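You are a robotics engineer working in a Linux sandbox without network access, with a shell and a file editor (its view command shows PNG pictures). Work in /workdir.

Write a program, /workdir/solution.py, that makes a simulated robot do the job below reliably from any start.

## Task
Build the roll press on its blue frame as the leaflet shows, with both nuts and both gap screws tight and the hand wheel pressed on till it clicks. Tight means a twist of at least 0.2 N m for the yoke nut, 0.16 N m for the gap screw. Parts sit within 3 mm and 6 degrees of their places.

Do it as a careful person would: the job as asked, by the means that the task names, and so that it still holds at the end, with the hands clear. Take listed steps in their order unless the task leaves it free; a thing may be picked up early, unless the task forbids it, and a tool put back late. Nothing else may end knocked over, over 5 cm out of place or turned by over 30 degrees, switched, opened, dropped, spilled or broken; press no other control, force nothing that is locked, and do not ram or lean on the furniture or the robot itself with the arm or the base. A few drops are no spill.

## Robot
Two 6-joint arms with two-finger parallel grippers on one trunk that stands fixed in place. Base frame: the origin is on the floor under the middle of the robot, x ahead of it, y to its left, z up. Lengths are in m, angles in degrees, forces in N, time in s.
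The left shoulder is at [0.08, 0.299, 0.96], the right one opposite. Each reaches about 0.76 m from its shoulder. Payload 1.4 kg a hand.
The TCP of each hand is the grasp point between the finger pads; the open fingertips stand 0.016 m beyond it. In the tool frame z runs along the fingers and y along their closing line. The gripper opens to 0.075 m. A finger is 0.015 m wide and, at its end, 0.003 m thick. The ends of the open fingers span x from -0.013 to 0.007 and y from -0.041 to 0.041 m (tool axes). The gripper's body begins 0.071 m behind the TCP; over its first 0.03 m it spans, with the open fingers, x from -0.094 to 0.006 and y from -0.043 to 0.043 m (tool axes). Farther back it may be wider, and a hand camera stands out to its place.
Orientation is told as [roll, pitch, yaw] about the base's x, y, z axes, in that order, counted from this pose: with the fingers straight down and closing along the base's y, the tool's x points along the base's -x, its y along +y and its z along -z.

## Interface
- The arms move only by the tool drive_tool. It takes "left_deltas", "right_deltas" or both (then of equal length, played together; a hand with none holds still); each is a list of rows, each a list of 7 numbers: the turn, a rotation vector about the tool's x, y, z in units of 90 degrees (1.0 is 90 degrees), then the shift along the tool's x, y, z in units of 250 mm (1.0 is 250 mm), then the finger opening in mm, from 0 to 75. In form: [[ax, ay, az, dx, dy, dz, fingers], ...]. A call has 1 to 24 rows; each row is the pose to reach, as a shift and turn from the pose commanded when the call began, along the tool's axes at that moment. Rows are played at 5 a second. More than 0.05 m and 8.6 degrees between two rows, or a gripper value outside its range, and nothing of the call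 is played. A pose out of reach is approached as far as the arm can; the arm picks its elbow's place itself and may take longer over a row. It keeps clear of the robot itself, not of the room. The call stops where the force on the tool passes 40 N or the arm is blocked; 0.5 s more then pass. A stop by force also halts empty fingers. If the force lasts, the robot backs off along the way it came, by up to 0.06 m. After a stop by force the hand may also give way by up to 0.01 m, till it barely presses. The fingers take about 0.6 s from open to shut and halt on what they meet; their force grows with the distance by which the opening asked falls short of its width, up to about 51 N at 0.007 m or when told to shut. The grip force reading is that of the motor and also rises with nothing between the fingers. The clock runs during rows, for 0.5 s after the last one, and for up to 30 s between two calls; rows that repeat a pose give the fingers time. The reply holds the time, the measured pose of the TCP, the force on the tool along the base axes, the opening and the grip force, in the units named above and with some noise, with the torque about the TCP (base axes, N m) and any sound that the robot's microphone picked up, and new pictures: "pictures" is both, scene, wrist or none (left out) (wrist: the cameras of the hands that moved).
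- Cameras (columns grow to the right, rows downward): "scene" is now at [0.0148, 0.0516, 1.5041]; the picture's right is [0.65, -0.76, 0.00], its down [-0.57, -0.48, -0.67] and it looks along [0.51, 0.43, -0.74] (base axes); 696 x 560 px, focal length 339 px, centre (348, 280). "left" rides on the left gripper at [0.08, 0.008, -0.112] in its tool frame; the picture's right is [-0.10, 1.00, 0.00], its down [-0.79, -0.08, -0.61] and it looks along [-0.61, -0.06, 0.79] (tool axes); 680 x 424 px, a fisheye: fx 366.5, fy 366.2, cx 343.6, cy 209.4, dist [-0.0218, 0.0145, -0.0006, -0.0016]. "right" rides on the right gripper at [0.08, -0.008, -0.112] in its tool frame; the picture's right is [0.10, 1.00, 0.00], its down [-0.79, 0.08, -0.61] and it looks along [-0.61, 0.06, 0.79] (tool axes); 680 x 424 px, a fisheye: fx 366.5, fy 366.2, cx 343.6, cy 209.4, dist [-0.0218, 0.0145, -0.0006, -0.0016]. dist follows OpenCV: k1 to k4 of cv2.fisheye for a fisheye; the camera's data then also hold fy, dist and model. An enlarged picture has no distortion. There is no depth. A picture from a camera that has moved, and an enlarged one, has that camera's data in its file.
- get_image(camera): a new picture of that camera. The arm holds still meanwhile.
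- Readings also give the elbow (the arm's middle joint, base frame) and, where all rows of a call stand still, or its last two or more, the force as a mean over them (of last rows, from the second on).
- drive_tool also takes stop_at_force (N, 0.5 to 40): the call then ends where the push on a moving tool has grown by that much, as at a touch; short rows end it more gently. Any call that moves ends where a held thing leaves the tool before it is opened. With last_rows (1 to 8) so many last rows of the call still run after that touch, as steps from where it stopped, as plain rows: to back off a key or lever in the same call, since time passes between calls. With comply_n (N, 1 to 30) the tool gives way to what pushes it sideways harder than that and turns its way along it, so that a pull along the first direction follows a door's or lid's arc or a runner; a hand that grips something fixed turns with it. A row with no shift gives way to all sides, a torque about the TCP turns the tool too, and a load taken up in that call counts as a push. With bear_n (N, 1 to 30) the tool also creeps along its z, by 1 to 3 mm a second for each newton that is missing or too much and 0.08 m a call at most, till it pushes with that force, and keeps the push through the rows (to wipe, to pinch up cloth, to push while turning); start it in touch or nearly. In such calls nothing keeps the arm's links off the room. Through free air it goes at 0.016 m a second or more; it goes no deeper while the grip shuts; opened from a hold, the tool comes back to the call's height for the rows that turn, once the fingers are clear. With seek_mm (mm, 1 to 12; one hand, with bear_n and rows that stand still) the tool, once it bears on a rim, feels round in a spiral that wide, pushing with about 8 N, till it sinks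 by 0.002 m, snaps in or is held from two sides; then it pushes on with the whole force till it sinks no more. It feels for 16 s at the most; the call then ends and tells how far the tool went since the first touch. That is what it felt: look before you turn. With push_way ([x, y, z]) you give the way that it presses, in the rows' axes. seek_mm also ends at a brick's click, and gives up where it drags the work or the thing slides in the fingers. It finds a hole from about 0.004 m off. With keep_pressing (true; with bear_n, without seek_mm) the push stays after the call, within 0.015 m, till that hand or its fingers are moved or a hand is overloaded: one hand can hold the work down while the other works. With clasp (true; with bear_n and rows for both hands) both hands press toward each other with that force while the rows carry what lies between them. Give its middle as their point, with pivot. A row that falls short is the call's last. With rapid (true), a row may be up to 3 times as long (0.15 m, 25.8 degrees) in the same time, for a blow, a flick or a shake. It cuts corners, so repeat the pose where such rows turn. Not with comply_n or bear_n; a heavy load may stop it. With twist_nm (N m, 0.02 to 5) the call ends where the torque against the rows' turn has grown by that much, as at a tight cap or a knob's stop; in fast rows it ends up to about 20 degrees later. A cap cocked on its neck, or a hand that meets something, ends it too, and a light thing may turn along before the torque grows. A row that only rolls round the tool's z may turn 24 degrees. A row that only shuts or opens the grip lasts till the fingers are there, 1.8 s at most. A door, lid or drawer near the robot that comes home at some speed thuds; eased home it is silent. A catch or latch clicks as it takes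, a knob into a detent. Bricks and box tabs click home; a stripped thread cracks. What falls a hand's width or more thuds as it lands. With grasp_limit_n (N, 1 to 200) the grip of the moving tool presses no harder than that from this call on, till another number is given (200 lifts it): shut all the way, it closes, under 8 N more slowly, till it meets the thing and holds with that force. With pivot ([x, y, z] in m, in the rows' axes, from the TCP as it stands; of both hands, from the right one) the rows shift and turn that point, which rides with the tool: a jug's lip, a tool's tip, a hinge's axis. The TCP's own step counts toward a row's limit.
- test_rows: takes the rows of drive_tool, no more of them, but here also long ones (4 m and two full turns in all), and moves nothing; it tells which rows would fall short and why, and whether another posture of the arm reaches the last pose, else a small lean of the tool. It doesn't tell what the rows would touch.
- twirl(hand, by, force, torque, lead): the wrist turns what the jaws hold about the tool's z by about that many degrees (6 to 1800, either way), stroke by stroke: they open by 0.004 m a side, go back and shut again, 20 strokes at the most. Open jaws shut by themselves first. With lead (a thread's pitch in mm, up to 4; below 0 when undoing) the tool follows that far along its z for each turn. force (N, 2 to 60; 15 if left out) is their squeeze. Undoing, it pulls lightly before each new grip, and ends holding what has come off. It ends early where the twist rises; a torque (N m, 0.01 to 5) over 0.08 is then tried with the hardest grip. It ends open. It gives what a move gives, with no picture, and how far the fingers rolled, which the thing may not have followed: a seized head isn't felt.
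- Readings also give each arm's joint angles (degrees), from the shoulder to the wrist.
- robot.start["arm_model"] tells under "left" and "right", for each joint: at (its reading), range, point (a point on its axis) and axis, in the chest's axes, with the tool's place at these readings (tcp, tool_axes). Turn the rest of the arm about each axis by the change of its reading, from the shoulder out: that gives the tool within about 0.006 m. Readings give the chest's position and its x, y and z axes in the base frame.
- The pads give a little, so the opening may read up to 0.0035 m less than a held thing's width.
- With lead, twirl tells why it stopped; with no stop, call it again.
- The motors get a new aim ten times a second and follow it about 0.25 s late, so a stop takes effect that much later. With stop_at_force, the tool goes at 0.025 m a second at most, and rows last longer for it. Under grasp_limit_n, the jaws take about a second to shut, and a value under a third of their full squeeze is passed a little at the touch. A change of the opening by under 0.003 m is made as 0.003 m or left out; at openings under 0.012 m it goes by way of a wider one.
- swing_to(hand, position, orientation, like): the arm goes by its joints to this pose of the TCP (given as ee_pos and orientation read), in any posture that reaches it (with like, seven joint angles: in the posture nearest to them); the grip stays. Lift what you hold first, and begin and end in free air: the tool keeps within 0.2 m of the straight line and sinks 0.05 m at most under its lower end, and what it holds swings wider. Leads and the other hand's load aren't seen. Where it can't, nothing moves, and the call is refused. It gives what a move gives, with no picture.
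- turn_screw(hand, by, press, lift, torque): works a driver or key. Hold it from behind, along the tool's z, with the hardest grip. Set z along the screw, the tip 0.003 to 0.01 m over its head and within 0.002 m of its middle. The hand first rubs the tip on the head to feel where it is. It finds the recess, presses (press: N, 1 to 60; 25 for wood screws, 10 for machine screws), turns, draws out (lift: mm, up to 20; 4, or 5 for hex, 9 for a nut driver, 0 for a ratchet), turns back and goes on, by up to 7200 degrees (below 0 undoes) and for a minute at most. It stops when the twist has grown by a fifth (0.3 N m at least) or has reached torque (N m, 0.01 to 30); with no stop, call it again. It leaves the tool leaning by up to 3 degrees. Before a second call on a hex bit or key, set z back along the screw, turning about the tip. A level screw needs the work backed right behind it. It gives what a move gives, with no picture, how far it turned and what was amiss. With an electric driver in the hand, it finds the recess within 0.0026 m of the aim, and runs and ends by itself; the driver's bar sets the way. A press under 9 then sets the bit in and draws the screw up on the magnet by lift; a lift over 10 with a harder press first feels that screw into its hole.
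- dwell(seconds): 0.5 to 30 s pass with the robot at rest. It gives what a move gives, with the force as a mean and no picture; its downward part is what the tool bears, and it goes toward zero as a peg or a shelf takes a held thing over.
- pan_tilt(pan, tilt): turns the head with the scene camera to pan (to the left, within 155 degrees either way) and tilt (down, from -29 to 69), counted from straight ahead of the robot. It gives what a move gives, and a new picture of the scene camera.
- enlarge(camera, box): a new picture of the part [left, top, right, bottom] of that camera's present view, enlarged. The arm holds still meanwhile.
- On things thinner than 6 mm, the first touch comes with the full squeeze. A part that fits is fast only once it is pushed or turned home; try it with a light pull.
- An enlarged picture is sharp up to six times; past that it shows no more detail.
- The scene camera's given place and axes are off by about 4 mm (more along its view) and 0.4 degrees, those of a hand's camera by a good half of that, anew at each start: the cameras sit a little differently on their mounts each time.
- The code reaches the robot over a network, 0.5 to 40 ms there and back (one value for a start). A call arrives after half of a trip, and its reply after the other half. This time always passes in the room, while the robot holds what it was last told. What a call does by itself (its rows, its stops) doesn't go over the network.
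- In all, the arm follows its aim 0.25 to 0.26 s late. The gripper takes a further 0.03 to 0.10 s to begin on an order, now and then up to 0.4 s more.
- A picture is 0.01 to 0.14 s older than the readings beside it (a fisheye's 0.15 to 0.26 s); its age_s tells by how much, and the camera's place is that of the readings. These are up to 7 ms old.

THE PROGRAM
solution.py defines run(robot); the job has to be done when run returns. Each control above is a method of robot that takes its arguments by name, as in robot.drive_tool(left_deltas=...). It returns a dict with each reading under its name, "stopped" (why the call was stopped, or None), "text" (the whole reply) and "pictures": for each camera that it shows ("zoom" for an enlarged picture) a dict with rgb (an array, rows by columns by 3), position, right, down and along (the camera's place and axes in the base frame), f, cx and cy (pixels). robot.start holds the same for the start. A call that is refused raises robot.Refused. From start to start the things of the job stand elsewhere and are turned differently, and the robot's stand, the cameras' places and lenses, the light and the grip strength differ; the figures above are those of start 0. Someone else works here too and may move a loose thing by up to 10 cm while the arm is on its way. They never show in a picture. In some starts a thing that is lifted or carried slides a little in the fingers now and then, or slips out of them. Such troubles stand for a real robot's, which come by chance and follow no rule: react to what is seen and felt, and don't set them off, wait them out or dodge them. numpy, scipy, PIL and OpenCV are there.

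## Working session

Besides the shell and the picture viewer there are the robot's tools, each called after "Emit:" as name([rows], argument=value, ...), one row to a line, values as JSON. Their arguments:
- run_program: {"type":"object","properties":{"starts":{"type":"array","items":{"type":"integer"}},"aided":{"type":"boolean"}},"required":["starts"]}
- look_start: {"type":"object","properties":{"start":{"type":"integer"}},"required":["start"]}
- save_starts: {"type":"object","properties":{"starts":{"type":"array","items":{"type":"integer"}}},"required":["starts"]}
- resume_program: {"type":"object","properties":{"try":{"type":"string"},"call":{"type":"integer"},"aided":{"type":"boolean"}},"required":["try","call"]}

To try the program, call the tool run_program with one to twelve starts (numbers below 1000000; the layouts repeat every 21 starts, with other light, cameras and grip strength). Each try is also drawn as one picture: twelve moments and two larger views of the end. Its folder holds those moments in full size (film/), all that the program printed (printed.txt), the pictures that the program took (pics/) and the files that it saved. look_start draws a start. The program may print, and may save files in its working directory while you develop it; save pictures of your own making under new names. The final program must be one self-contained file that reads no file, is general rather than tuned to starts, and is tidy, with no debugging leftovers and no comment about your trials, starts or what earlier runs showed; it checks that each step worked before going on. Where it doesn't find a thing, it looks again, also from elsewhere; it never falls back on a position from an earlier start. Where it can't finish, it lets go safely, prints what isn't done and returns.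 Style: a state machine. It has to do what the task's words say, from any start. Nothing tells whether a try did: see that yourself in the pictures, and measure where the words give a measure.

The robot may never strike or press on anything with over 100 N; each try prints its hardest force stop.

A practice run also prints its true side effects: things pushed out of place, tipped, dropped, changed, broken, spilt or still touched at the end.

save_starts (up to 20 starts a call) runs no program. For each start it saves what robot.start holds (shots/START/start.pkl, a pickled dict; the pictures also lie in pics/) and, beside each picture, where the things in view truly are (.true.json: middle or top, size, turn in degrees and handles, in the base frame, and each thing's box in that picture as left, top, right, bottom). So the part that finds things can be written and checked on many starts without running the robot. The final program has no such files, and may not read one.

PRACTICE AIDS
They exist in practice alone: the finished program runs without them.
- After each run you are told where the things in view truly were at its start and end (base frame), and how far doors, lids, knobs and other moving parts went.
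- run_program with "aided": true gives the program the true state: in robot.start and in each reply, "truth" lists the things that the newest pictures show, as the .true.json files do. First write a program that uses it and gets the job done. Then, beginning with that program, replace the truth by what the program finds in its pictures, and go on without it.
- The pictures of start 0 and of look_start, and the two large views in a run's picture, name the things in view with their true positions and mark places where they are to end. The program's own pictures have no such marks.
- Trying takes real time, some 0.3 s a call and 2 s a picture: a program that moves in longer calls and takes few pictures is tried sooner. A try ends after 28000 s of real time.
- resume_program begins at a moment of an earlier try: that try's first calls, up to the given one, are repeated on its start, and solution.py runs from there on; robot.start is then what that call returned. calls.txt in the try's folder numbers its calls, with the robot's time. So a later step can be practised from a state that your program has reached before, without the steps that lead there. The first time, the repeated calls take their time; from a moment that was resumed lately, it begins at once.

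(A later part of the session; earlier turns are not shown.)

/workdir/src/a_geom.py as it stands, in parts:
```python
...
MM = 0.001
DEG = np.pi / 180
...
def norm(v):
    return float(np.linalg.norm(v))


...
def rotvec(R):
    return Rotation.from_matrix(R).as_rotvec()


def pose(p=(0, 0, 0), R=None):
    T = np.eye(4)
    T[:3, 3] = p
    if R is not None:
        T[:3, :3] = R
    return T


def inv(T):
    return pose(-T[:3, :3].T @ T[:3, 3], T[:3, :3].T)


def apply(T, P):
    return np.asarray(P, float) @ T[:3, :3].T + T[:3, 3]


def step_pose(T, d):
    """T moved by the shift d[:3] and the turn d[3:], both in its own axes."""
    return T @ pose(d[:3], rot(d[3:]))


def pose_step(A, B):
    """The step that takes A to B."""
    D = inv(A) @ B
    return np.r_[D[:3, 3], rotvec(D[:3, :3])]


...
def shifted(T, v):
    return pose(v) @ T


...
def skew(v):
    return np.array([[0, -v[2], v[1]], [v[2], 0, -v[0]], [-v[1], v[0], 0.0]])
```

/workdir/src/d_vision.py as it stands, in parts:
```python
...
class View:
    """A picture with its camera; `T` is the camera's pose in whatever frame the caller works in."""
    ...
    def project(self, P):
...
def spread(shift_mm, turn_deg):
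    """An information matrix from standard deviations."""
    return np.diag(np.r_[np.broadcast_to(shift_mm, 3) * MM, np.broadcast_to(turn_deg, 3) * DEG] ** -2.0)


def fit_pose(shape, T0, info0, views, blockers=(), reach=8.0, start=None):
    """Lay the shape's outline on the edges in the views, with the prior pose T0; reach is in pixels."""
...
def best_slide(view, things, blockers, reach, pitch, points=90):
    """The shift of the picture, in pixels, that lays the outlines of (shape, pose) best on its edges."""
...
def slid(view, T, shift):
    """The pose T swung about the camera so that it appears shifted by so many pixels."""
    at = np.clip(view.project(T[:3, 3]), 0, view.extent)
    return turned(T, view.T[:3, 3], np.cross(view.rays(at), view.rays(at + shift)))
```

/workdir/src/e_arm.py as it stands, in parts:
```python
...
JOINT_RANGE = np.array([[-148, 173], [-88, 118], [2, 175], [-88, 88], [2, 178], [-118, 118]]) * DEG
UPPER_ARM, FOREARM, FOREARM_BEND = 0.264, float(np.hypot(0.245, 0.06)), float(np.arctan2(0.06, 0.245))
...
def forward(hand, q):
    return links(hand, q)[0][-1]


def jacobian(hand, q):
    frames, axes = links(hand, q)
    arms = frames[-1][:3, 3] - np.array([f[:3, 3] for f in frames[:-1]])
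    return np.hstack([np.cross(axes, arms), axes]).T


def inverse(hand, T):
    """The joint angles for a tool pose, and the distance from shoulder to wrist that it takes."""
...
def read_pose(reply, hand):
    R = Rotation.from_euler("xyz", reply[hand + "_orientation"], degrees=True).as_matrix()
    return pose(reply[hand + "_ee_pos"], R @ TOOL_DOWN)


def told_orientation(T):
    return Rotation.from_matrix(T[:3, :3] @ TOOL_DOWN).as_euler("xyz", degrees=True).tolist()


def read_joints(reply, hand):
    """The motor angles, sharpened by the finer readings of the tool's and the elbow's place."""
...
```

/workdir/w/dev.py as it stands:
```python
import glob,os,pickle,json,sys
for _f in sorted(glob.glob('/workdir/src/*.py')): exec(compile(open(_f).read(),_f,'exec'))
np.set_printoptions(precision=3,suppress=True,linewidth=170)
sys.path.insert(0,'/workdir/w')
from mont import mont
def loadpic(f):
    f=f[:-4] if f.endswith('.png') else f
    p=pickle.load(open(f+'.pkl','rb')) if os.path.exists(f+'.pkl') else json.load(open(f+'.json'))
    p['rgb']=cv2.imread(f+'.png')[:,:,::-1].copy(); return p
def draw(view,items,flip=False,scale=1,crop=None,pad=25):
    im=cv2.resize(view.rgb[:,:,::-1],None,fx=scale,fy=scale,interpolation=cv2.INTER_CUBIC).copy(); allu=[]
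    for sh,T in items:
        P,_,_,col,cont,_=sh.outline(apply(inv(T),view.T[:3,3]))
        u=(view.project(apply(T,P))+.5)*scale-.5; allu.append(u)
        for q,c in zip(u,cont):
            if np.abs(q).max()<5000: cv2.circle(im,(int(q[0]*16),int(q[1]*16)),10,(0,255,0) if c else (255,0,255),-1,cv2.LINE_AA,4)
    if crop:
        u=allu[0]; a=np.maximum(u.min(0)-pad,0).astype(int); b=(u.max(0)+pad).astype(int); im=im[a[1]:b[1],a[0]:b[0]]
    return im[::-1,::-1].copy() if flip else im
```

View /workdir/w/leaf.png

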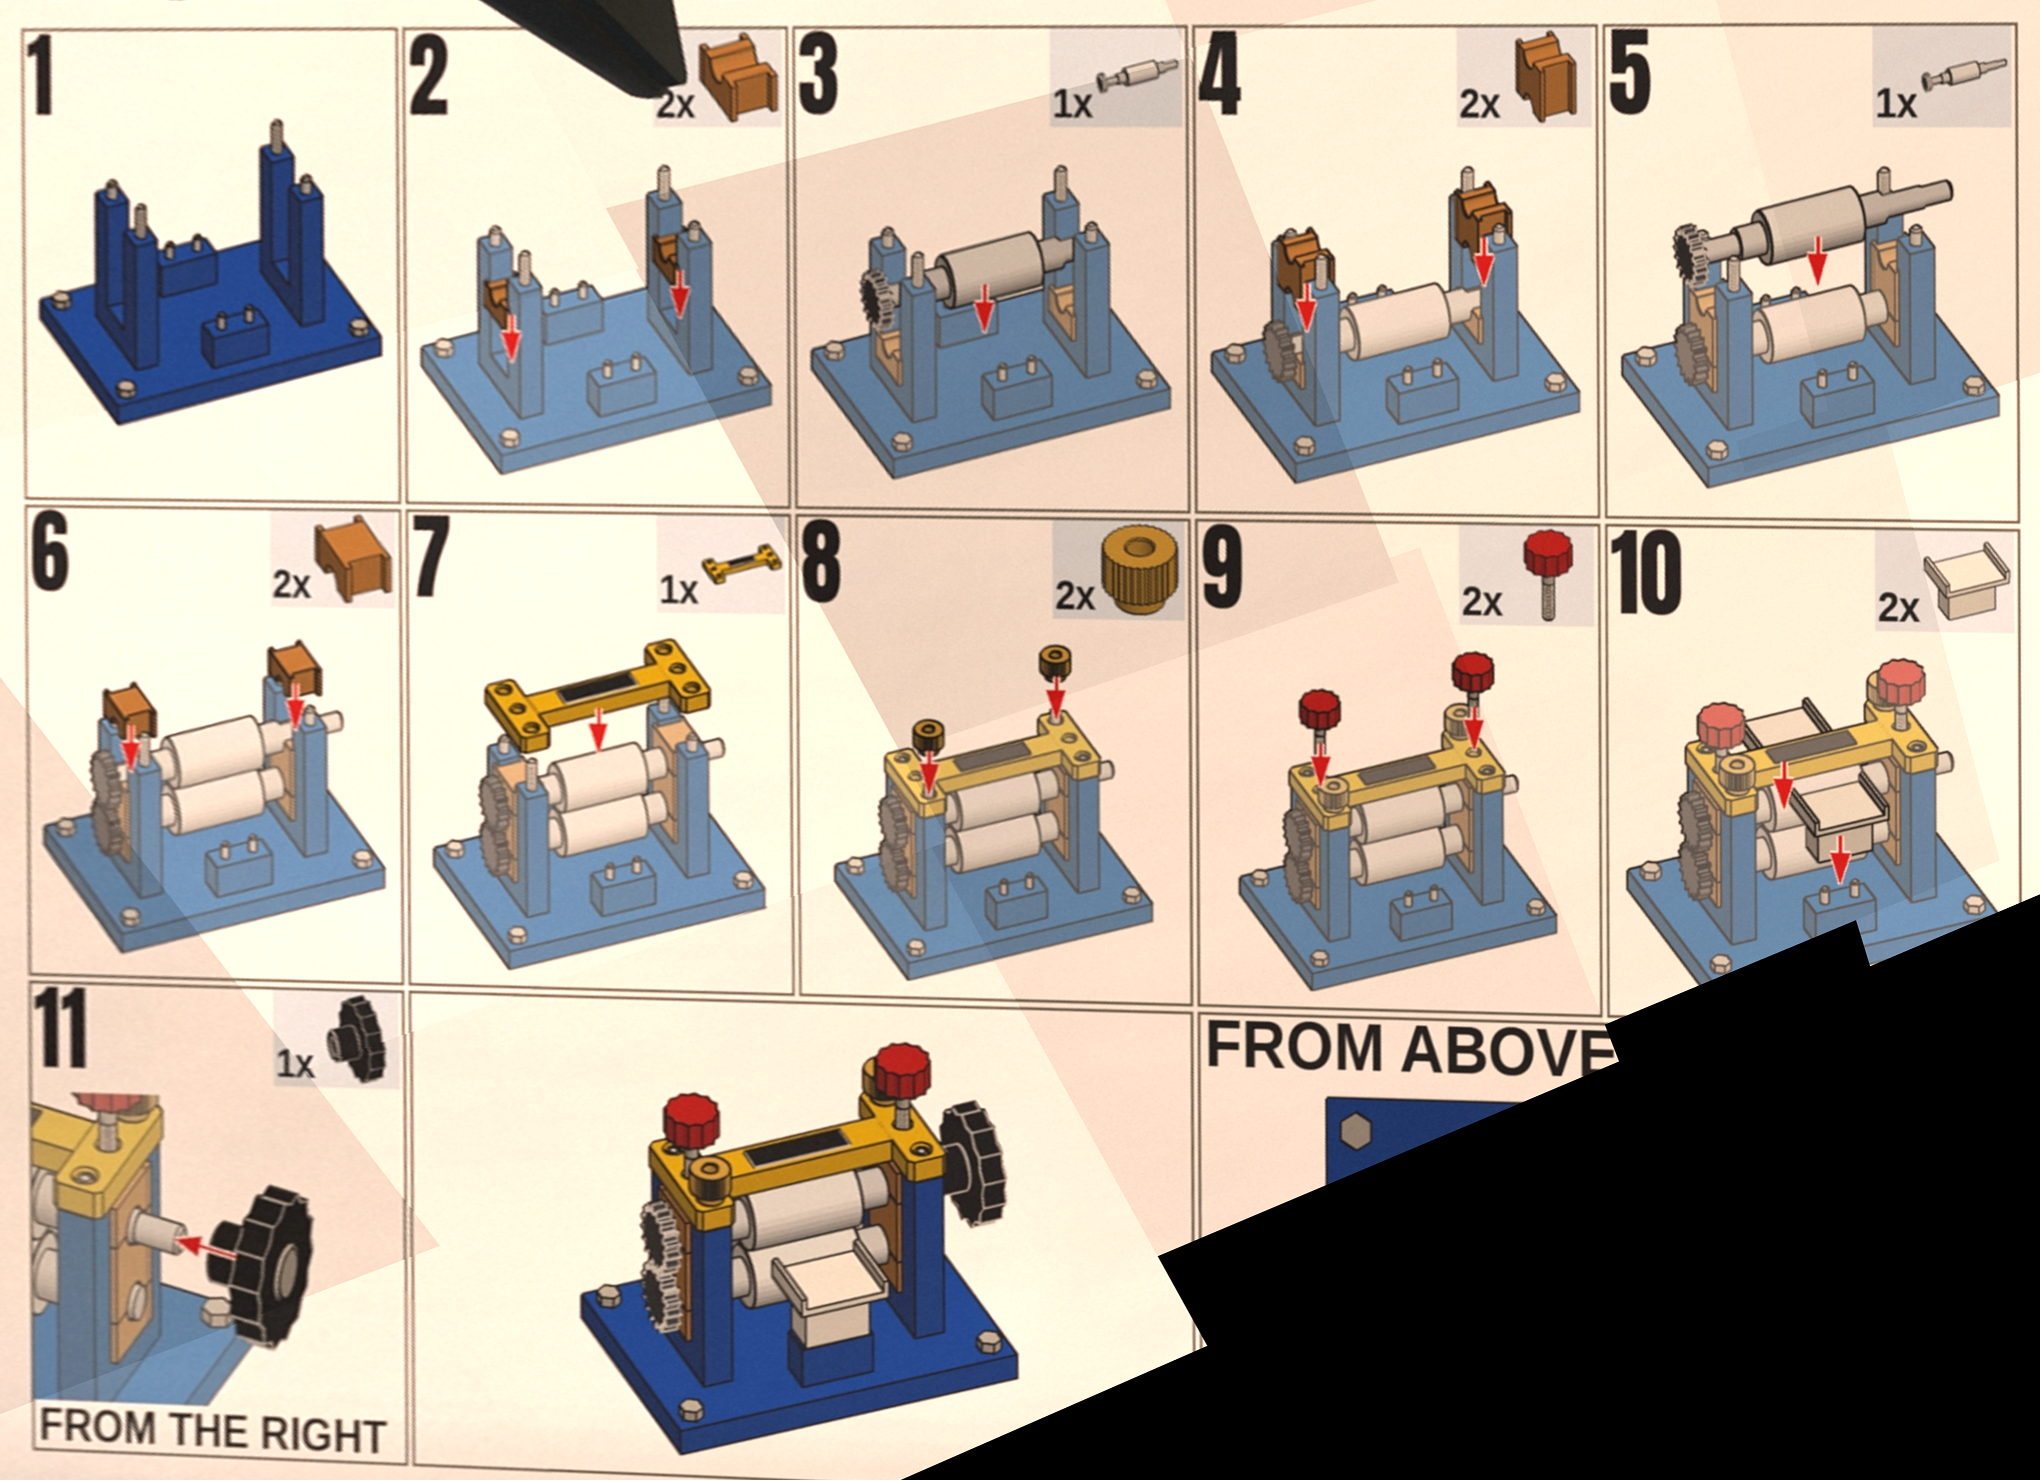

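```bash
cd /workdir && python3 -c "
import cv2,numpy as np
a=cv2.imread('runs/013_start1/wide.png'); b=cv2.imread('runs/013_start21/wide.png')
cv2.imwrite('w/m1.png',np.hstack([a,b]))
"; cat w/mont.py; cat w/t10.py | head -80; cat runs/013_start1/calls.txt | head -30
```

```text
import sys,cv2,numpy as np
def mont(files,out,cols=3,scale=1.0,labels=None):
    ims=[cv2.imread(f) if isinstance(f,str) else f for f in files]
    ims=[cv2.resize(i,None,fx=scale,fy=scale,interpolation=cv2.INTER_AREA if scale<1 else cv2.INTER_CUBIC) for i in ims]
    h=max(i.shape[0] for i in ims); w=max(i.shape[1] for i in ims)
    rows=(len(ims)+cols-1)//cols
    M=np.zeros((rows*h,cols*w,3),np.uint8)
    for k,i in enumerate(ims):
        r,c=divmod(k,cols); M[r*h:r*h+i.shape[0],c*w:c*w+i.shape[1]]=i
        lab=labels[k] if labels else (files[k][-28:] if isinstance(files[k],str) else str(k))
        cv2.putText(M,lab,(c*w+3,r*h+14),0,0.45,(0,255,255),1)
    cv2.imwrite(out,M)
if __name__=='__main__':
    mont(sys.argv[4:],sys.argv[1],int(sys.argv[2]),float(sys.argv[3]))
exec(open('/workdir/w/dev.py').read())
D='runs/008_start1/'
def P(x,y,z,yaw): return pose([x,y,z],rot(yaw*DEG*EZ))
ims=[]
for k,T,n in [('table',P(.663,-.248,.74,-21),'ft_0'),('table',P(.663,-.248,.74,-21),'ft2_0'),('wheel',P(.54,-.188,.776,-1),'hw_0'),('wheel',P(.54,-.188,.776,-1),'hw2_0'),('screw',P(.565,-.272,.744,0),'gs_0'),('upper roll',P(.5044,.2388,.771,15),'rl2_0')]:
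    S=SHAPES[k]; v=View(loadpic(D+n)); s,m=best_slide(v,[(S,T)],[],120,3); f=fit_pose(S,T,spread(15,4),[v],reach=24,start=slid(v,T,s)); f=fit_pose(S,T,spread(15,4),[v],reach=8,start=f.T)
    print(k,round(m,2),round(f.share,2),round(f.merit,2))
    im=draw(v,[(S,f.T)],True,2,1,50); ims.append(cv2.resize(im,None,fx=600/max(im.shape),fy=600/max(im.shape),interpolation=cv2.INTER_AREA))
mont(ims,'w/m1.png',3)
1 1.9 s swing_to
2 2.9 s swing_to
3 3.9 s pan_tilt
4 4.0 s enlarge
5 4.0 s enlarge
6 4.1 s enlarge
7 4.1 s enlarge
8 4.2 s enlarge
9 4.2 s enlarge
10 4.3 s enlarge
11 4.3 s enlarge
12 6.0 s swing_to
13 8.1 s dwell
14 8.1 s get_image
15 8.1 s enlarge
16 9.2 s swing_to
17 11.2 s dwell
18 11.2 s get_image
19 11.2 s enlarge
20 12.6 s swing_to
21 14.6 s dwell
22 14.6 s get_image
23 14.6 s enlarge
24 16.3 s swing_to
25 18.0 s swing_to
26 20.1 s dwell
27 20.1 s get_image
28 20.1 s enlarge
29 21.1 s swing_to
30 23.2 s dwell
```

View /workdir/w/m1.png

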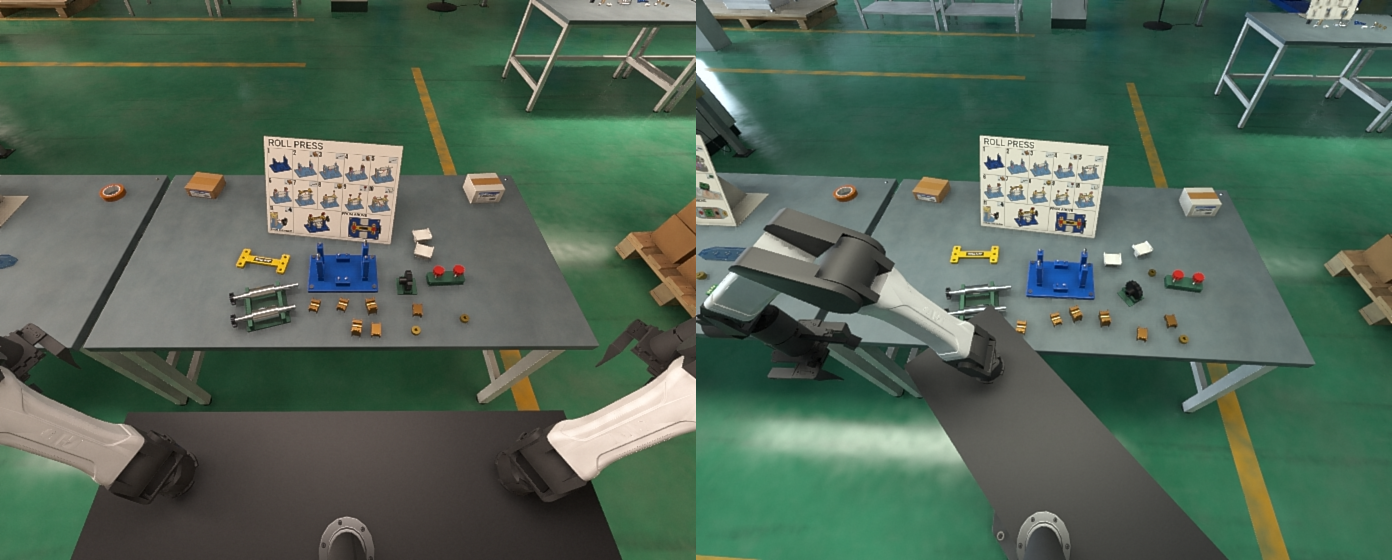

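```bash
cd /workdir && cat w/x12.py; cat w/t12.py | head -60; cat w/t11.py | head -70
```

```text
def run(robot):
    try: main(robot)
    finally: dump()
def main(robot):
    H=['left','right']; cmd={}; q0={}; qc={}
    for h in H:
        T=pose([.60,.17*SIDE[h],.93],tool_axes(38*DEG,.2*SIDE[h])); robot.swing_to(hand=h,position=T[:3,3].tolist(),orientation=told_orientation(T)); cmd[h]=T; q0[h]=inverse(h,T)[0]; qc[h]=q0[h]
    Q={}
    def play(tag,f):
        a={}; qs={}
        for h in H:
            qs[h]=f(h); rows=[]
            for q in qs[h]:
                e=pose_step(cmd[h],forward(h,q)); rows.append([*map(float,e[3:]/(90*DEG)),*map(float,e[:3]/.25),40])
            a[h+'_deltas']=rows
        try: r=robot.drive_tool(**a)
        except robot.Refused as e:
            print(tag,'refused'); return
        for h in H:
            cmd[h]=forward(h,qs[h][-1]); qc[h]=qs[h][-1]
            Q[h]=read_joints(r,h); LOG.append(dict(tag=tag,hand=h,qs=np.array(qs[h]),q=Q[h],t=r['t'],F=r[h+'_ft_force'],M=r[h+'_ft_torque']))
    B=np.array([.5,1.8,1.3,1.3,.9,.8])*DEG
    play('init',lambda h:[q0[h]-B*k for k in (.7,1.4,2,1,0,0,0)])
    for k in [0,.1,.2,.3,0,.1]:
        play('ramp',lambda h:[q0[h]+B*(k+s) for s in (-1,-2,-3,-3,-2,-1,0,0,0)])
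    for k in [0,.1,.2,.3]:
        play('slow',lambda h:[q0[h]+B*(k+s) for s in (-1,-2,-3,-3,-2,-1.5,-1,-.8,-.6,-.45,-.3,-.2,-.1,-.05,0,0,0)])
    for k in [0,.1,.2,.3]:
        play('rampn',lambda h:[q0[h]+B*(k-s) for s in (-1,-2,-3,-3,-2,-1,0,0,0)])
    for A in [.9,1.0,1.1,1.2,1.3,1.4,1.5,1.7,-.9,-1,-1.1,-1.2,-1.3,-1.4,-1.5,-1.7]:
        play('pulse',lambda h:[Q[h],Q[h]+A*B,Q[h]]) 
    S=np.array([1,1,-1,1,1,1])
    for k in [0,.2,.4,0,-.2]:
        play('dither',lambda h:[q0[h]+B*k]+[q0[h]+B*(k+S*s*(-1)**(i//2)) for i,s in enumerate(np.linspace(1.8,.6,16))]+[q0[h]+B*k])
    for k in [0,.2,.4,0,-.2]:
        play('dither1',lambda h:[q0[h]+B*k]+[q0[h]+B*(k+S*s*(-1)**(i)) for i,s in enumerate(np.linspace(2,.8,12))]+[q0[h]+B*k])
    for k in [0,.2,.4,0,-.2]:
        play('dither2',lambda h:[q0[h]+B*k]+[q0[h]+B*(k+S*s*(-1)**(i)) for i,s in enumerate(np.linspace(1.6,1.6,6))]+[q0[h]+B*k])
    for k in range(4): play('hold',lambda h:[qc[h]]*3)
from t9 import *
ims=[]
V,fit,truth=scene(1)
for v in V:
    im=v.rgb[:,:,::-1].copy()
    for c,s,h,col in (('black',22*MM,.031,(0,0,255)),('bronze',.03,.009,(0,255,0)),('white',.044,.03,(255,0,0))):
        for p in patches(v,c,s,h): cv2.circle(im,tuple(int(x) for x in v.project(p)),6,col,2)
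    ims.append(im)
mont(ims[4:]+ims[:4],'w/m1.png',4,.55)
from ba import *
D='runs/008_start1/'
def P(x,y,z,yaw): return pose([x,y,z],rot(yaw*DEG*EZ))
def table(d,t):
    s = Shape(1.5)
    s.box((-d['fx'], d['fx']), (-d['fy'], d['fy']), (0, d['z1']), "white", 0.1)
    s.box((-d['x'], d['x']), (-27, 27), (d['z1'], d['z2']), "white", d['r'])
    for y in mirrored(d['yi'], 27): s.box((-d['x'], d['x']), y, (d['z2'], d['z3']), "white", d['r'])
    return s.done()
def screw(d,t):
    s = Shape(1.2); s.rod((0, 0, 26), EZ, d['k']-26, d['r'], "steel"); s.star((0,0,d['k']),EZ,53-d['k'],d['R'],d['n'],t,'red'); return s.done()
def wheel(d,t):
    s = Shape(1.5); s.star((0,0,0),EY,d['t'],d['R'],d['n'],t,'black'); s.rod((0,d['t'],0),EY,d['e']-d['t'],d['h'],'black'); s.rod((0,0,0),-EY,d['c'],d['cr'],'steel'); return s.done()
def get(S,T,n,tag=None,spin=None,reach=120):
    v=View(loadpic(D+n)); s,m=best_slide(v,[(S,T)],[],reach,3); T=slid(v,T,s)
    fs=[fit_pose(S,T,spread(15,4),[v],reach=8,start=fit_pose(S,T,spread(15,4),[v],reach=20).T) for T in ([T] if spin is None else [T@pose(R=rot(spin*a*DEG)) for a in range(0,30,5)])]
    f=max(fs,key=lambda f:f.merit); print(n,tag,round(f.merit,2),end='; '); return [v,f.T,[],tag]
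ims=[]
d=dict(fx=10,fy=20,z1=28,z2=31,z3=37,x=21,yi=24,r=.7); S=table(d,0)
obs=[get(S,T,n) for T in (P(.732,-.252,.74,9),P(.663,-.248,.74,-21)) for n in ('ft_0','ft2_0')]
d=bundle(table,d,obs); ims+=[thumb(o[0],table(d,0),o[1]) for o in obs[2:]]
for N in (12,14):
    d=dict(k=39.5,r=4,R=15.6,n=1.2); obs=[get(screw(d,N),P(.565,y,.744,0),'gs_0',N,EZ) for y in (-.272,-.332)]; d=bundle(screw,d,obs,fix={'R':.1}); ims+=[thumb(obs[0][0],screw(d,N),obs[0][1])]
    d=dict(t=14,R=31,n=2.4,e=32.5,h=12,c=1.6,cr=10); obs=[get(wheel(d,N),P(.54,-.188,.776,-1),n,N,EY) for n in ('hw_0','hw2_0')]; d=bundle(wheel,d,obs,fix={'h':.1}); ims+=[thumb(obs[0][0],wheel(d,N),obs[0][1])]
mont(ims,'w/m1.png',3)
```

```bash
cd /workdir && python3 -c "
import pickle
t=pickle.load(open('runs/013_start1/truth.pkl','rb'))
for x in t: print({k:v for k,v in x.items() if k!='box'})
L=pickle.load(open('runs/013_start1/log.pkl','rb'))
print(L[-1]['r']['text'])
"
```

```text
{'name': 'lower roll', 'centre': [0.434, 0.224, 0.771], 'size': [0.037, 0.037, 0.171], 'yaw': 15.0, 'tilt': 90, 'foot_top_z': [0.752, 0.79]}
{'name': 'long-ended upper roll', 'centre': [0.506, 0.233, 0.771], 'size': [0.037, 0.037, 0.192], 'yaw': 15.0, 'tilt': 90, 'foot_top_z': [0.752, 0.79]}
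{'name': 'press yoke', 'centre': [0.638, 0.264, 0.746], 'size': [0.156, 0.072, 0.012], 'yaw': -101.0, 'tilt': 0, 'foot_top_z': [0.74, 0.752]}
{'name': 'half bearing', 'centre': [0.472, 0.091, 0.749], 'size': [0.025, 0.039, 0.018], 'yaw': -104.0, 'tilt': 0, 'foot_top_z': [0.74, 0.758]}
{'name': 'double bearing', 'centre': [0.465, -0.071, 0.757], 'size': [0.025, 0.039, 0.034], 'yaw': -78.0, 'tilt': 0, 'foot_top_z': [0.74, 0.774]}
{'name': 'half bearing', 'centre': [0.394, -0.081, 0.749], 'size': [0.025, 0.039, 0.018], 'yaw': -93.0, 'tilt': 180, 'foot_top_z': [0.74, 0.758]}
{'name': 'feed table', 'centre': [0.732, -0.252, 0.758], 'size': [0.054, 0.042, 0.037], 'yaw': -81.0, 'tilt': 0, 'foot_top_z': [0.74, 0.777]}
{'name': 'half bearing', 'centre': [0.475, 0.01, 0.749], 'size': [0.025, 0.039, 0.018], 'yaw': -109.0, 'tilt': 0, 'foot_top_z': [0.74, 0.758]}
{'name': 'double bearing', 'centre': [0.397, -0.028, 0.757], 'size': [0.025, 0.039, 0.034], 'yaw': -98.0, 'tilt': 0, 'foot_top_z': [0.74, 0.774]}
{'name': 'half bearing', 'centre': [0.456, -0.202, 0.749], 'size': [0.025, 0.039, 0.018], 'yaw': -96.0, 'tilt': 180, 'foot_top_z': [0.74, 0.758]}
{'name': 'feed table', 'centre': [0.663, -0.248, 0.758], 'size': [0.054, 0.042, 0.037], 'yaw': -111.0, 'tilt': 0, 'foot_top_z': [0.74, 0.777]}
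{'name': 'yoke nut', 'centre': [0.391, -0.188, 0.749], 'size': [0.023, 0.023, 0.018], 'yaw': -104.0, 'tilt': 0, 'foot_top_z': [0.74, 0.758]}
{'name': 'gap screw', 'centre': [0.565, -0.272, 0.77], 'size': [0.031, 0.031, 0.053], 'yaw': -87.0, 'tilt': 0, 'foot_top_z': [0.744, 0.797]}
{'name': 'yoke nut', 'centre': [0.427, -0.329, 0.749], 'size': [0.023, 0.023, 0.018], 'yaw': -60.0, 'tilt': 0, 'foot_top_z': [0.74, 0.758]}
{'name': 'gap screw', 'centre': [0.568, -0.332, 0.77], 'size': [0.031, 0.031, 0.053], 'yaw': -87.0, 'tilt': 0, 'foot_top_z': [0.744, 0.797]}
{'name': 'hand wheel', 'centre': [0.54, -0.173, 0.776], 'size': [0.061, 0.061, 0.034], 'yaw': -1.0, 'tilt': 90, 'foot_top_z': [0.743, 0.809]}
t: 92.7
left_ee_pos: [0.4284, 0.5234, 0.8775]
left_orientation: [2.1, -40.2, 27.8]
left_ft_force: [-0.4, 0.6, -1.0]
left_ft_torque: [0.04, 0.03, -0.01]
left_grip_width: 0.0
left_finger_force: 0.1
left_joint angles: [-31.0, 15.5, 0.0, 118.1, 6.3, 90.0, -2.4]
left_elbow: [0.137, 0.3461, 1.214]
right_ee_pos: [0.2184, -0.5774, 0.8633]
right_orientation: [-0.6, 1.7, -60.5]
right_ft_force: [-0.2, 0.3, 0.2]
right_ft_torque: [0.01, 0.01, 0.02]
right_grip_width: 0.0749
right_finger_force: 0.1
right_joint angles: [-60.1, 26.3, 0.0, 99.5, 55.9, 90.6, 0.5]
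right_elbow: [0.128, -0.4189, 1.1968]
left joints allow a turn about the tool's z of: [120.0, -120.0]
chest position: [0.0, -0.0001, 0.96]
chest axes: [[1.0, 0.0, 0.0], [0.0, 1.0, 0.0], [0.0, 0.0, 1.0]]
head pan, tilt: [-0.1, 54.0]
stops so far: 1, the hardest at 47 N
```

```bash
cd /workdir && cat > src/f_arm.py <<'EOF'
# ---------------------------------------------------------------- moving an arm

FRICTION = np.array([0.42, 1.6, 0.6, 1.05, 0.85, 0.72]) * DEG  # how far each joint trails its aim
STIFFNESS = np.array([80.0, 80, 80, 20, 10, 10])  # N m per radian
PLAY = 0.21 * DEG  # half of the first joint's backlash, which no reading shows
AIM_NOISE = np.array([1.2 * MM] * 3 + [0.17 * DEG] * 3)
STRAIGHTEST = FOREARM_BEND + 15 * DEG

# What the pictures teach about an arm: where its base stands, the errors of its joint readings, the error
# of its camera's mount, and a rest that changes with the posture.
BASE, OFFSETS, LENS, LOCAL = slice(0, 3), slice(3, 9), slice(9, 15), slice(15, 21)
DOUBTS = np.r_[[7 * MM] * 3, [2.5 * DEG] * 6, [2 * MM] * 3, [0.3 * DEG] * 3, [0.8 * MM] * 3, [0.15 * DEG] * 3]


class Arm:
    """One arm in the press frame's coordinates. It aims past each joint's friction, and learns its own errors."""

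    def __init__(self, robot, hand, base):
        self.robot, self.hand, self.base = robot, hand, base
        self.lens = View(robot.start["pictures"][hand])
        self.mount = inv(read_pose(robot.start, hand)) @ self.lens.told
        self.state, self.doubt = np.zeros(len(DOUBTS)), np.diag(DOUBTS ** 2)
        self.q, self.slack = read_joints(robot.start, hand), 0.0
        self.aim = None
        self.opening, self.weight = 75 * MM, 0.0
        self.note(robot.start)

    # ---- where it is

    def angles(self):
        return self.q + self.slack * np.eye(6)[0]

    def tool(self, q=None, state=None):
        q, x = self.angles() if q is None else q, self.state if state is None else state
        return shifted(step_pose(self.base @ forward(self.hand, q + x[OFFSETS]), x[LOCAL]), x[BASE])

    def eye(self, state=None):
        """The camera's pose in tool axes."""
        return step_pose(self.mount, (self.state if state is None else state)[LENS])

    def camera(self, state=None):
        return self.tool(state=state) @ self.eye(state)

    def solve(self, T):
        """The joint angles for a tool pose, and how far they keep from their limits (below 0: out of reach)."""
        x = self.state
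        q, span = inverse(self.hand, inv(self.base) @ step_pose(shifted(T, -x[BASE]), -x[LOCAL]))
        q = q - x[OFFSETS]
        room = min((q - JOINT_RANGE[:, 0]).min(), (JOINT_RANGE[:, 1] - q).min(), q[2] - STRAIGHTEST)
        return q, min(room, 100 * (UPPER_ARM + FOREARM - 1 * MM - span))

    def slopes(self, q, point=None):
        """How a point of the tool and the tool's axes move with the joints, in the frame's axes."""
        J = np.kron(np.eye(2), self.base[:3, :3]) @ jacobian(self.hand, q + self.state[OFFSETS])
        if point is not None:
            J[:3] -= skew(point - self.tool(q)[:3, 3]) @ J[3:]
        return J

    def note(self, reply, way=()):
        q = read_joints(reply, self.hand)
        turns = np.diff([self.q[0], *way, q[0]])
        for turn in turns:
            self.slack = float(np.clip(self.slack - turn, -PLAY, PLAY))
        keep = np.ones(len(DOUBTS))
        keep[LOCAL] = np.exp(-norm(q - self.q))
        self.state = self.state * keep
        self.doubt = self.doubt * np.outer(keep, keep) + np.diag((1 - keep ** 2) * DOUBTS ** 2)
        self.q, self.width = q, reply[self.hand + "_grip_width"]
        self.wrench = np.kron(np.eye(2), self.base[:3, :3]) @ np.r_[reply[self.hand + "_ft_force"], reply[self.hand + "_ft_torque"]]
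        self.reply = reply
        if reply.get("stopped"):
            self.aim = None

    # ---- moving

    def swing(self, q):
        """Go by the robot's own path; afterwards its aim is known again."""
        T = forward(self.hand, q)
        self.aim = T
        self.note(self.robot.swing_to(hand=self.hand, position=T[:3, 3].tolist(), orientation=told_orientation(T)))

    def send(self, aims, way=(), **options):
        """Play aims for the motors, one a row; rows are added where they lie too far apart."""
        last = forward(self.hand, self.q) if self.aim is None else self.aim
        poses = []
        for T in [forward(self.hand, q) for q in aims]:
            step = pose_step(last, T)
            n = int(max(norm(step[:3]) / (48 * MM), norm(step[3:]) / (8.3 * DEG))) + 1
            poses += [step_pose(last, step * (i + 1) / n) for i in range(n)]
            last = T
        for chunk in np.array_split(poses, (len(poses) + 23) // 24):
            start = forward(self.hand, self.q) if self.aim is None else self.aim
            steps = [pose_step(start, T) for T in chunk]
            rows = [[*map(float, s[3:] / (90 * DEG)), *map(float, s[:3] / 0.25), self.opening / MM] for s in steps]
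            known, self.aim = self.aim is not None, chunk[-1]
            self.note(self.robot.drive_tool(**{self.hand + "_deltas": rows}, **options), way)
            self.lost = self.lost or not known
            way = ()
            if self.reply["stopped"]:
                break

    def yielding(self, q, push):
        """How far the joints give way to the load in the hand and to a push (force and torque) of the tool."""
        return self.slopes(q).T @ (np.r_[0, 0, self.weight, 0, 0, 0] + push) / STIFFNESS

    def follow(self, route, push=np.zeros(6), rest=True, **options):
        """Lead the joints through these angles. With `rest`, they are left free of strain at the end."""
        route = np.vstack([self.angles(), route])
        moving = np.ptp(route, axis=0) > 0.06 * DEG
        ways = np.sign(np.diff(route, axis=0)) * moving
        lead = ways * FRICTION
        lead[:, 0] += ways[:, 0] * PLAY if moving[0] else -self.slack
        give = np.array([self.yielding(q, push) for q in route])
        aims = [self.q + ways[0] * FRICTION + give[0]] if np.abs(route[-1] - route[0]).max() > 1.5 * DEG else []
        aims += list(route[1:] + lead + give[1:])
        aims.append(aims[-1])
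        if rest:
            aims.append(aims[-1] - ways[-1] * FRICTION - give[-1] + self.yielding(route[-1], np.zeros(6)))
        self.send(aims, (route[1:-1, 0] + ways[:-1, 0] * PLAY), **options)
        trace("follow", self, route=route, ways=ways, push=push)  # DEV

    def line(self, T, stride=12 * MM):
        """The joint angles along the straight way to a pose."""
        start = self.tool()
        step = pose_step(start, T)
        n = int(max(norm(step[:3]) / stride, norm(step[3:]) / (4 * DEG))) + 1
        return [self.solve(step_pose(start, step * (i + 1) / n))[0] for i in range(n)]

    def go(self, T, stride=12 * MM, **options):
        self.follow(self.line(T, stride), **options)

    def miss(self, T, point):
        """The shift of a point that rides with the tool (given at the goal), and the turn, that are left to do."""
        D = T @ inv(self.tool())
        return np.r_[point - apply(inv(D), point), rotvec(D[:3, :3])]

    def settle(self, T, point, weights, tries=8):
        """Creep up on a pose until the weighted miss is under 1. Each move scatters, so few joints take part."""
        for _ in range(tries):
            error = weights @ self.miss(T, point)
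            if norm(error) < 1:
                break
            q = self.angles()
            J = weights @ self.slopes(q, point)
            scatter = np.linalg.solve(self.slopes(q), np.diag(AIM_NOISE))
            choices = []
            for code in range(1, 64):
                part = (code >> np.arange(6)) % 2 > 0
                step = np.zeros(6)
                step[part] = np.linalg.lstsq(J[:, part], error, rcond=None)[0]
                noise = (J[:, part] @ scatter[part])
                choices.append((norm(error - J @ step) ** 2 + 0.1 * (noise ** 2).sum(), code, step))
            self.follow([q + min(choices)[2]])
        trace("settled", self, miss=self.miss(T, point), size=norm(weights @ self.miss(T, point)), tries=_)  # DEV
        return norm(weights @ self.miss(T, point))

    def grip(self, opening, **options):
        self.opening = float(np.clip(opening, 0, 75 * MM))
        row = [0.0] * 6 + [self.opening / MM]
        self.note(self.robot.drive_tool(**{self.hand + "_deltas": [row] * 2}, **options))
        trace("grip", self)  # DEV

    # ---- looking

    def look(self, points=None, least=110):
        """A picture of the hand camera: all of it, or enlarged to the part that holds the points."""
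        if points is None:
            picture = self.robot.get_image(camera=self.hand)["pictures"][self.hand]
        else:
            extent = self.lens.extent
            uv = np.clip(self.lens.at(self.camera()).project(points), 0, extent)
            half = np.clip(np.ptp(uv, axis=0).max(), least, extent[1] - 4) / 2
            middle = np.clip((uv.min(0) + uv.max(0)) / 2, half, extent - half)
            box = np.r_[middle - half, middle + half].astype(int).tolist()
            picture = self.robot.enlarge(camera=self.hand, box=box)["pictures"]["zoom"]
        return View(picture, self.camera())

    def locate(self, view, shape, T, doubt, blockers, search=0.0, least=0.3):
        """Fit a thing that stands near the pose T; a good fit also improves the arm's calibration."""
        def apparent(state):
            return view.T @ inv(self.camera(state)) @ T

        def slopes(state):
            at = apparent(state)
            return np.array([pose_step(at, apparent(state + 1e-6 * e)) for e in np.eye(len(state))]).T * 1e6

        H = slopes(self.state)
        prior = np.linalg.inv(H @ self.doubt @ H.T + doubt)
        fit = search_pose(shape, T, prior, view, blockers, search)
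        if fit.share < least:
            return fit
        noise = doubt + np.linalg.inv(fit.info - prior + spread(100, 100)) + np.linalg.inv(spread(0.15, 0.03))
        state = self.state
        for _ in range(3):
            H = slopes(state)
            surprise = np.linalg.solve(H @ self.doubt @ H.T + noise, pose_step(apparent(state), fit.T) + H @ (state - self.state))
            state = self.state + self.doubt @ H.T @ surprise
        trace("locate", self, share=fit.share, step=pose_step(T, fit.T), chi=surprise @ (H @ self.doubt @ H.T + noise) @ surprise)  # DEV
        self.doubt = self.doubt - self.doubt @ H.T @ np.linalg.solve(H @ self.doubt @ H.T + noise, H @ self.doubt)
        self.state = state
        fit.T = self.camera() @ inv(view.T) @ fit.T
        view.T = self.camera()
        return fit
EOF
cat >> src/d_vision.py <<'EOF'


def search_pose(shape, T, info, view, blockers, search=0.0):
    """Fit a shape that may lie up to `search` metres beside the pose T."""
    scale = view.f[0] / norm(apply(T, shape.middle) - view.T[:3, 3])
    if search == 0:
        return fit_pose(shape, T, info, [view], blockers, 2 * MM * scale)
    pitch = max(search / 16, 0.5 * MM) * scale
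    start = slid(view, T, best_slide(view, [(shape, T)], blockers, search * scale, pitch)[0])
    return fit_pose(shape, T, info, [view], blockers, max(3 * pitch, 0.05 * shape.size * scale), start)
EOF
```

```text
(no output)
```

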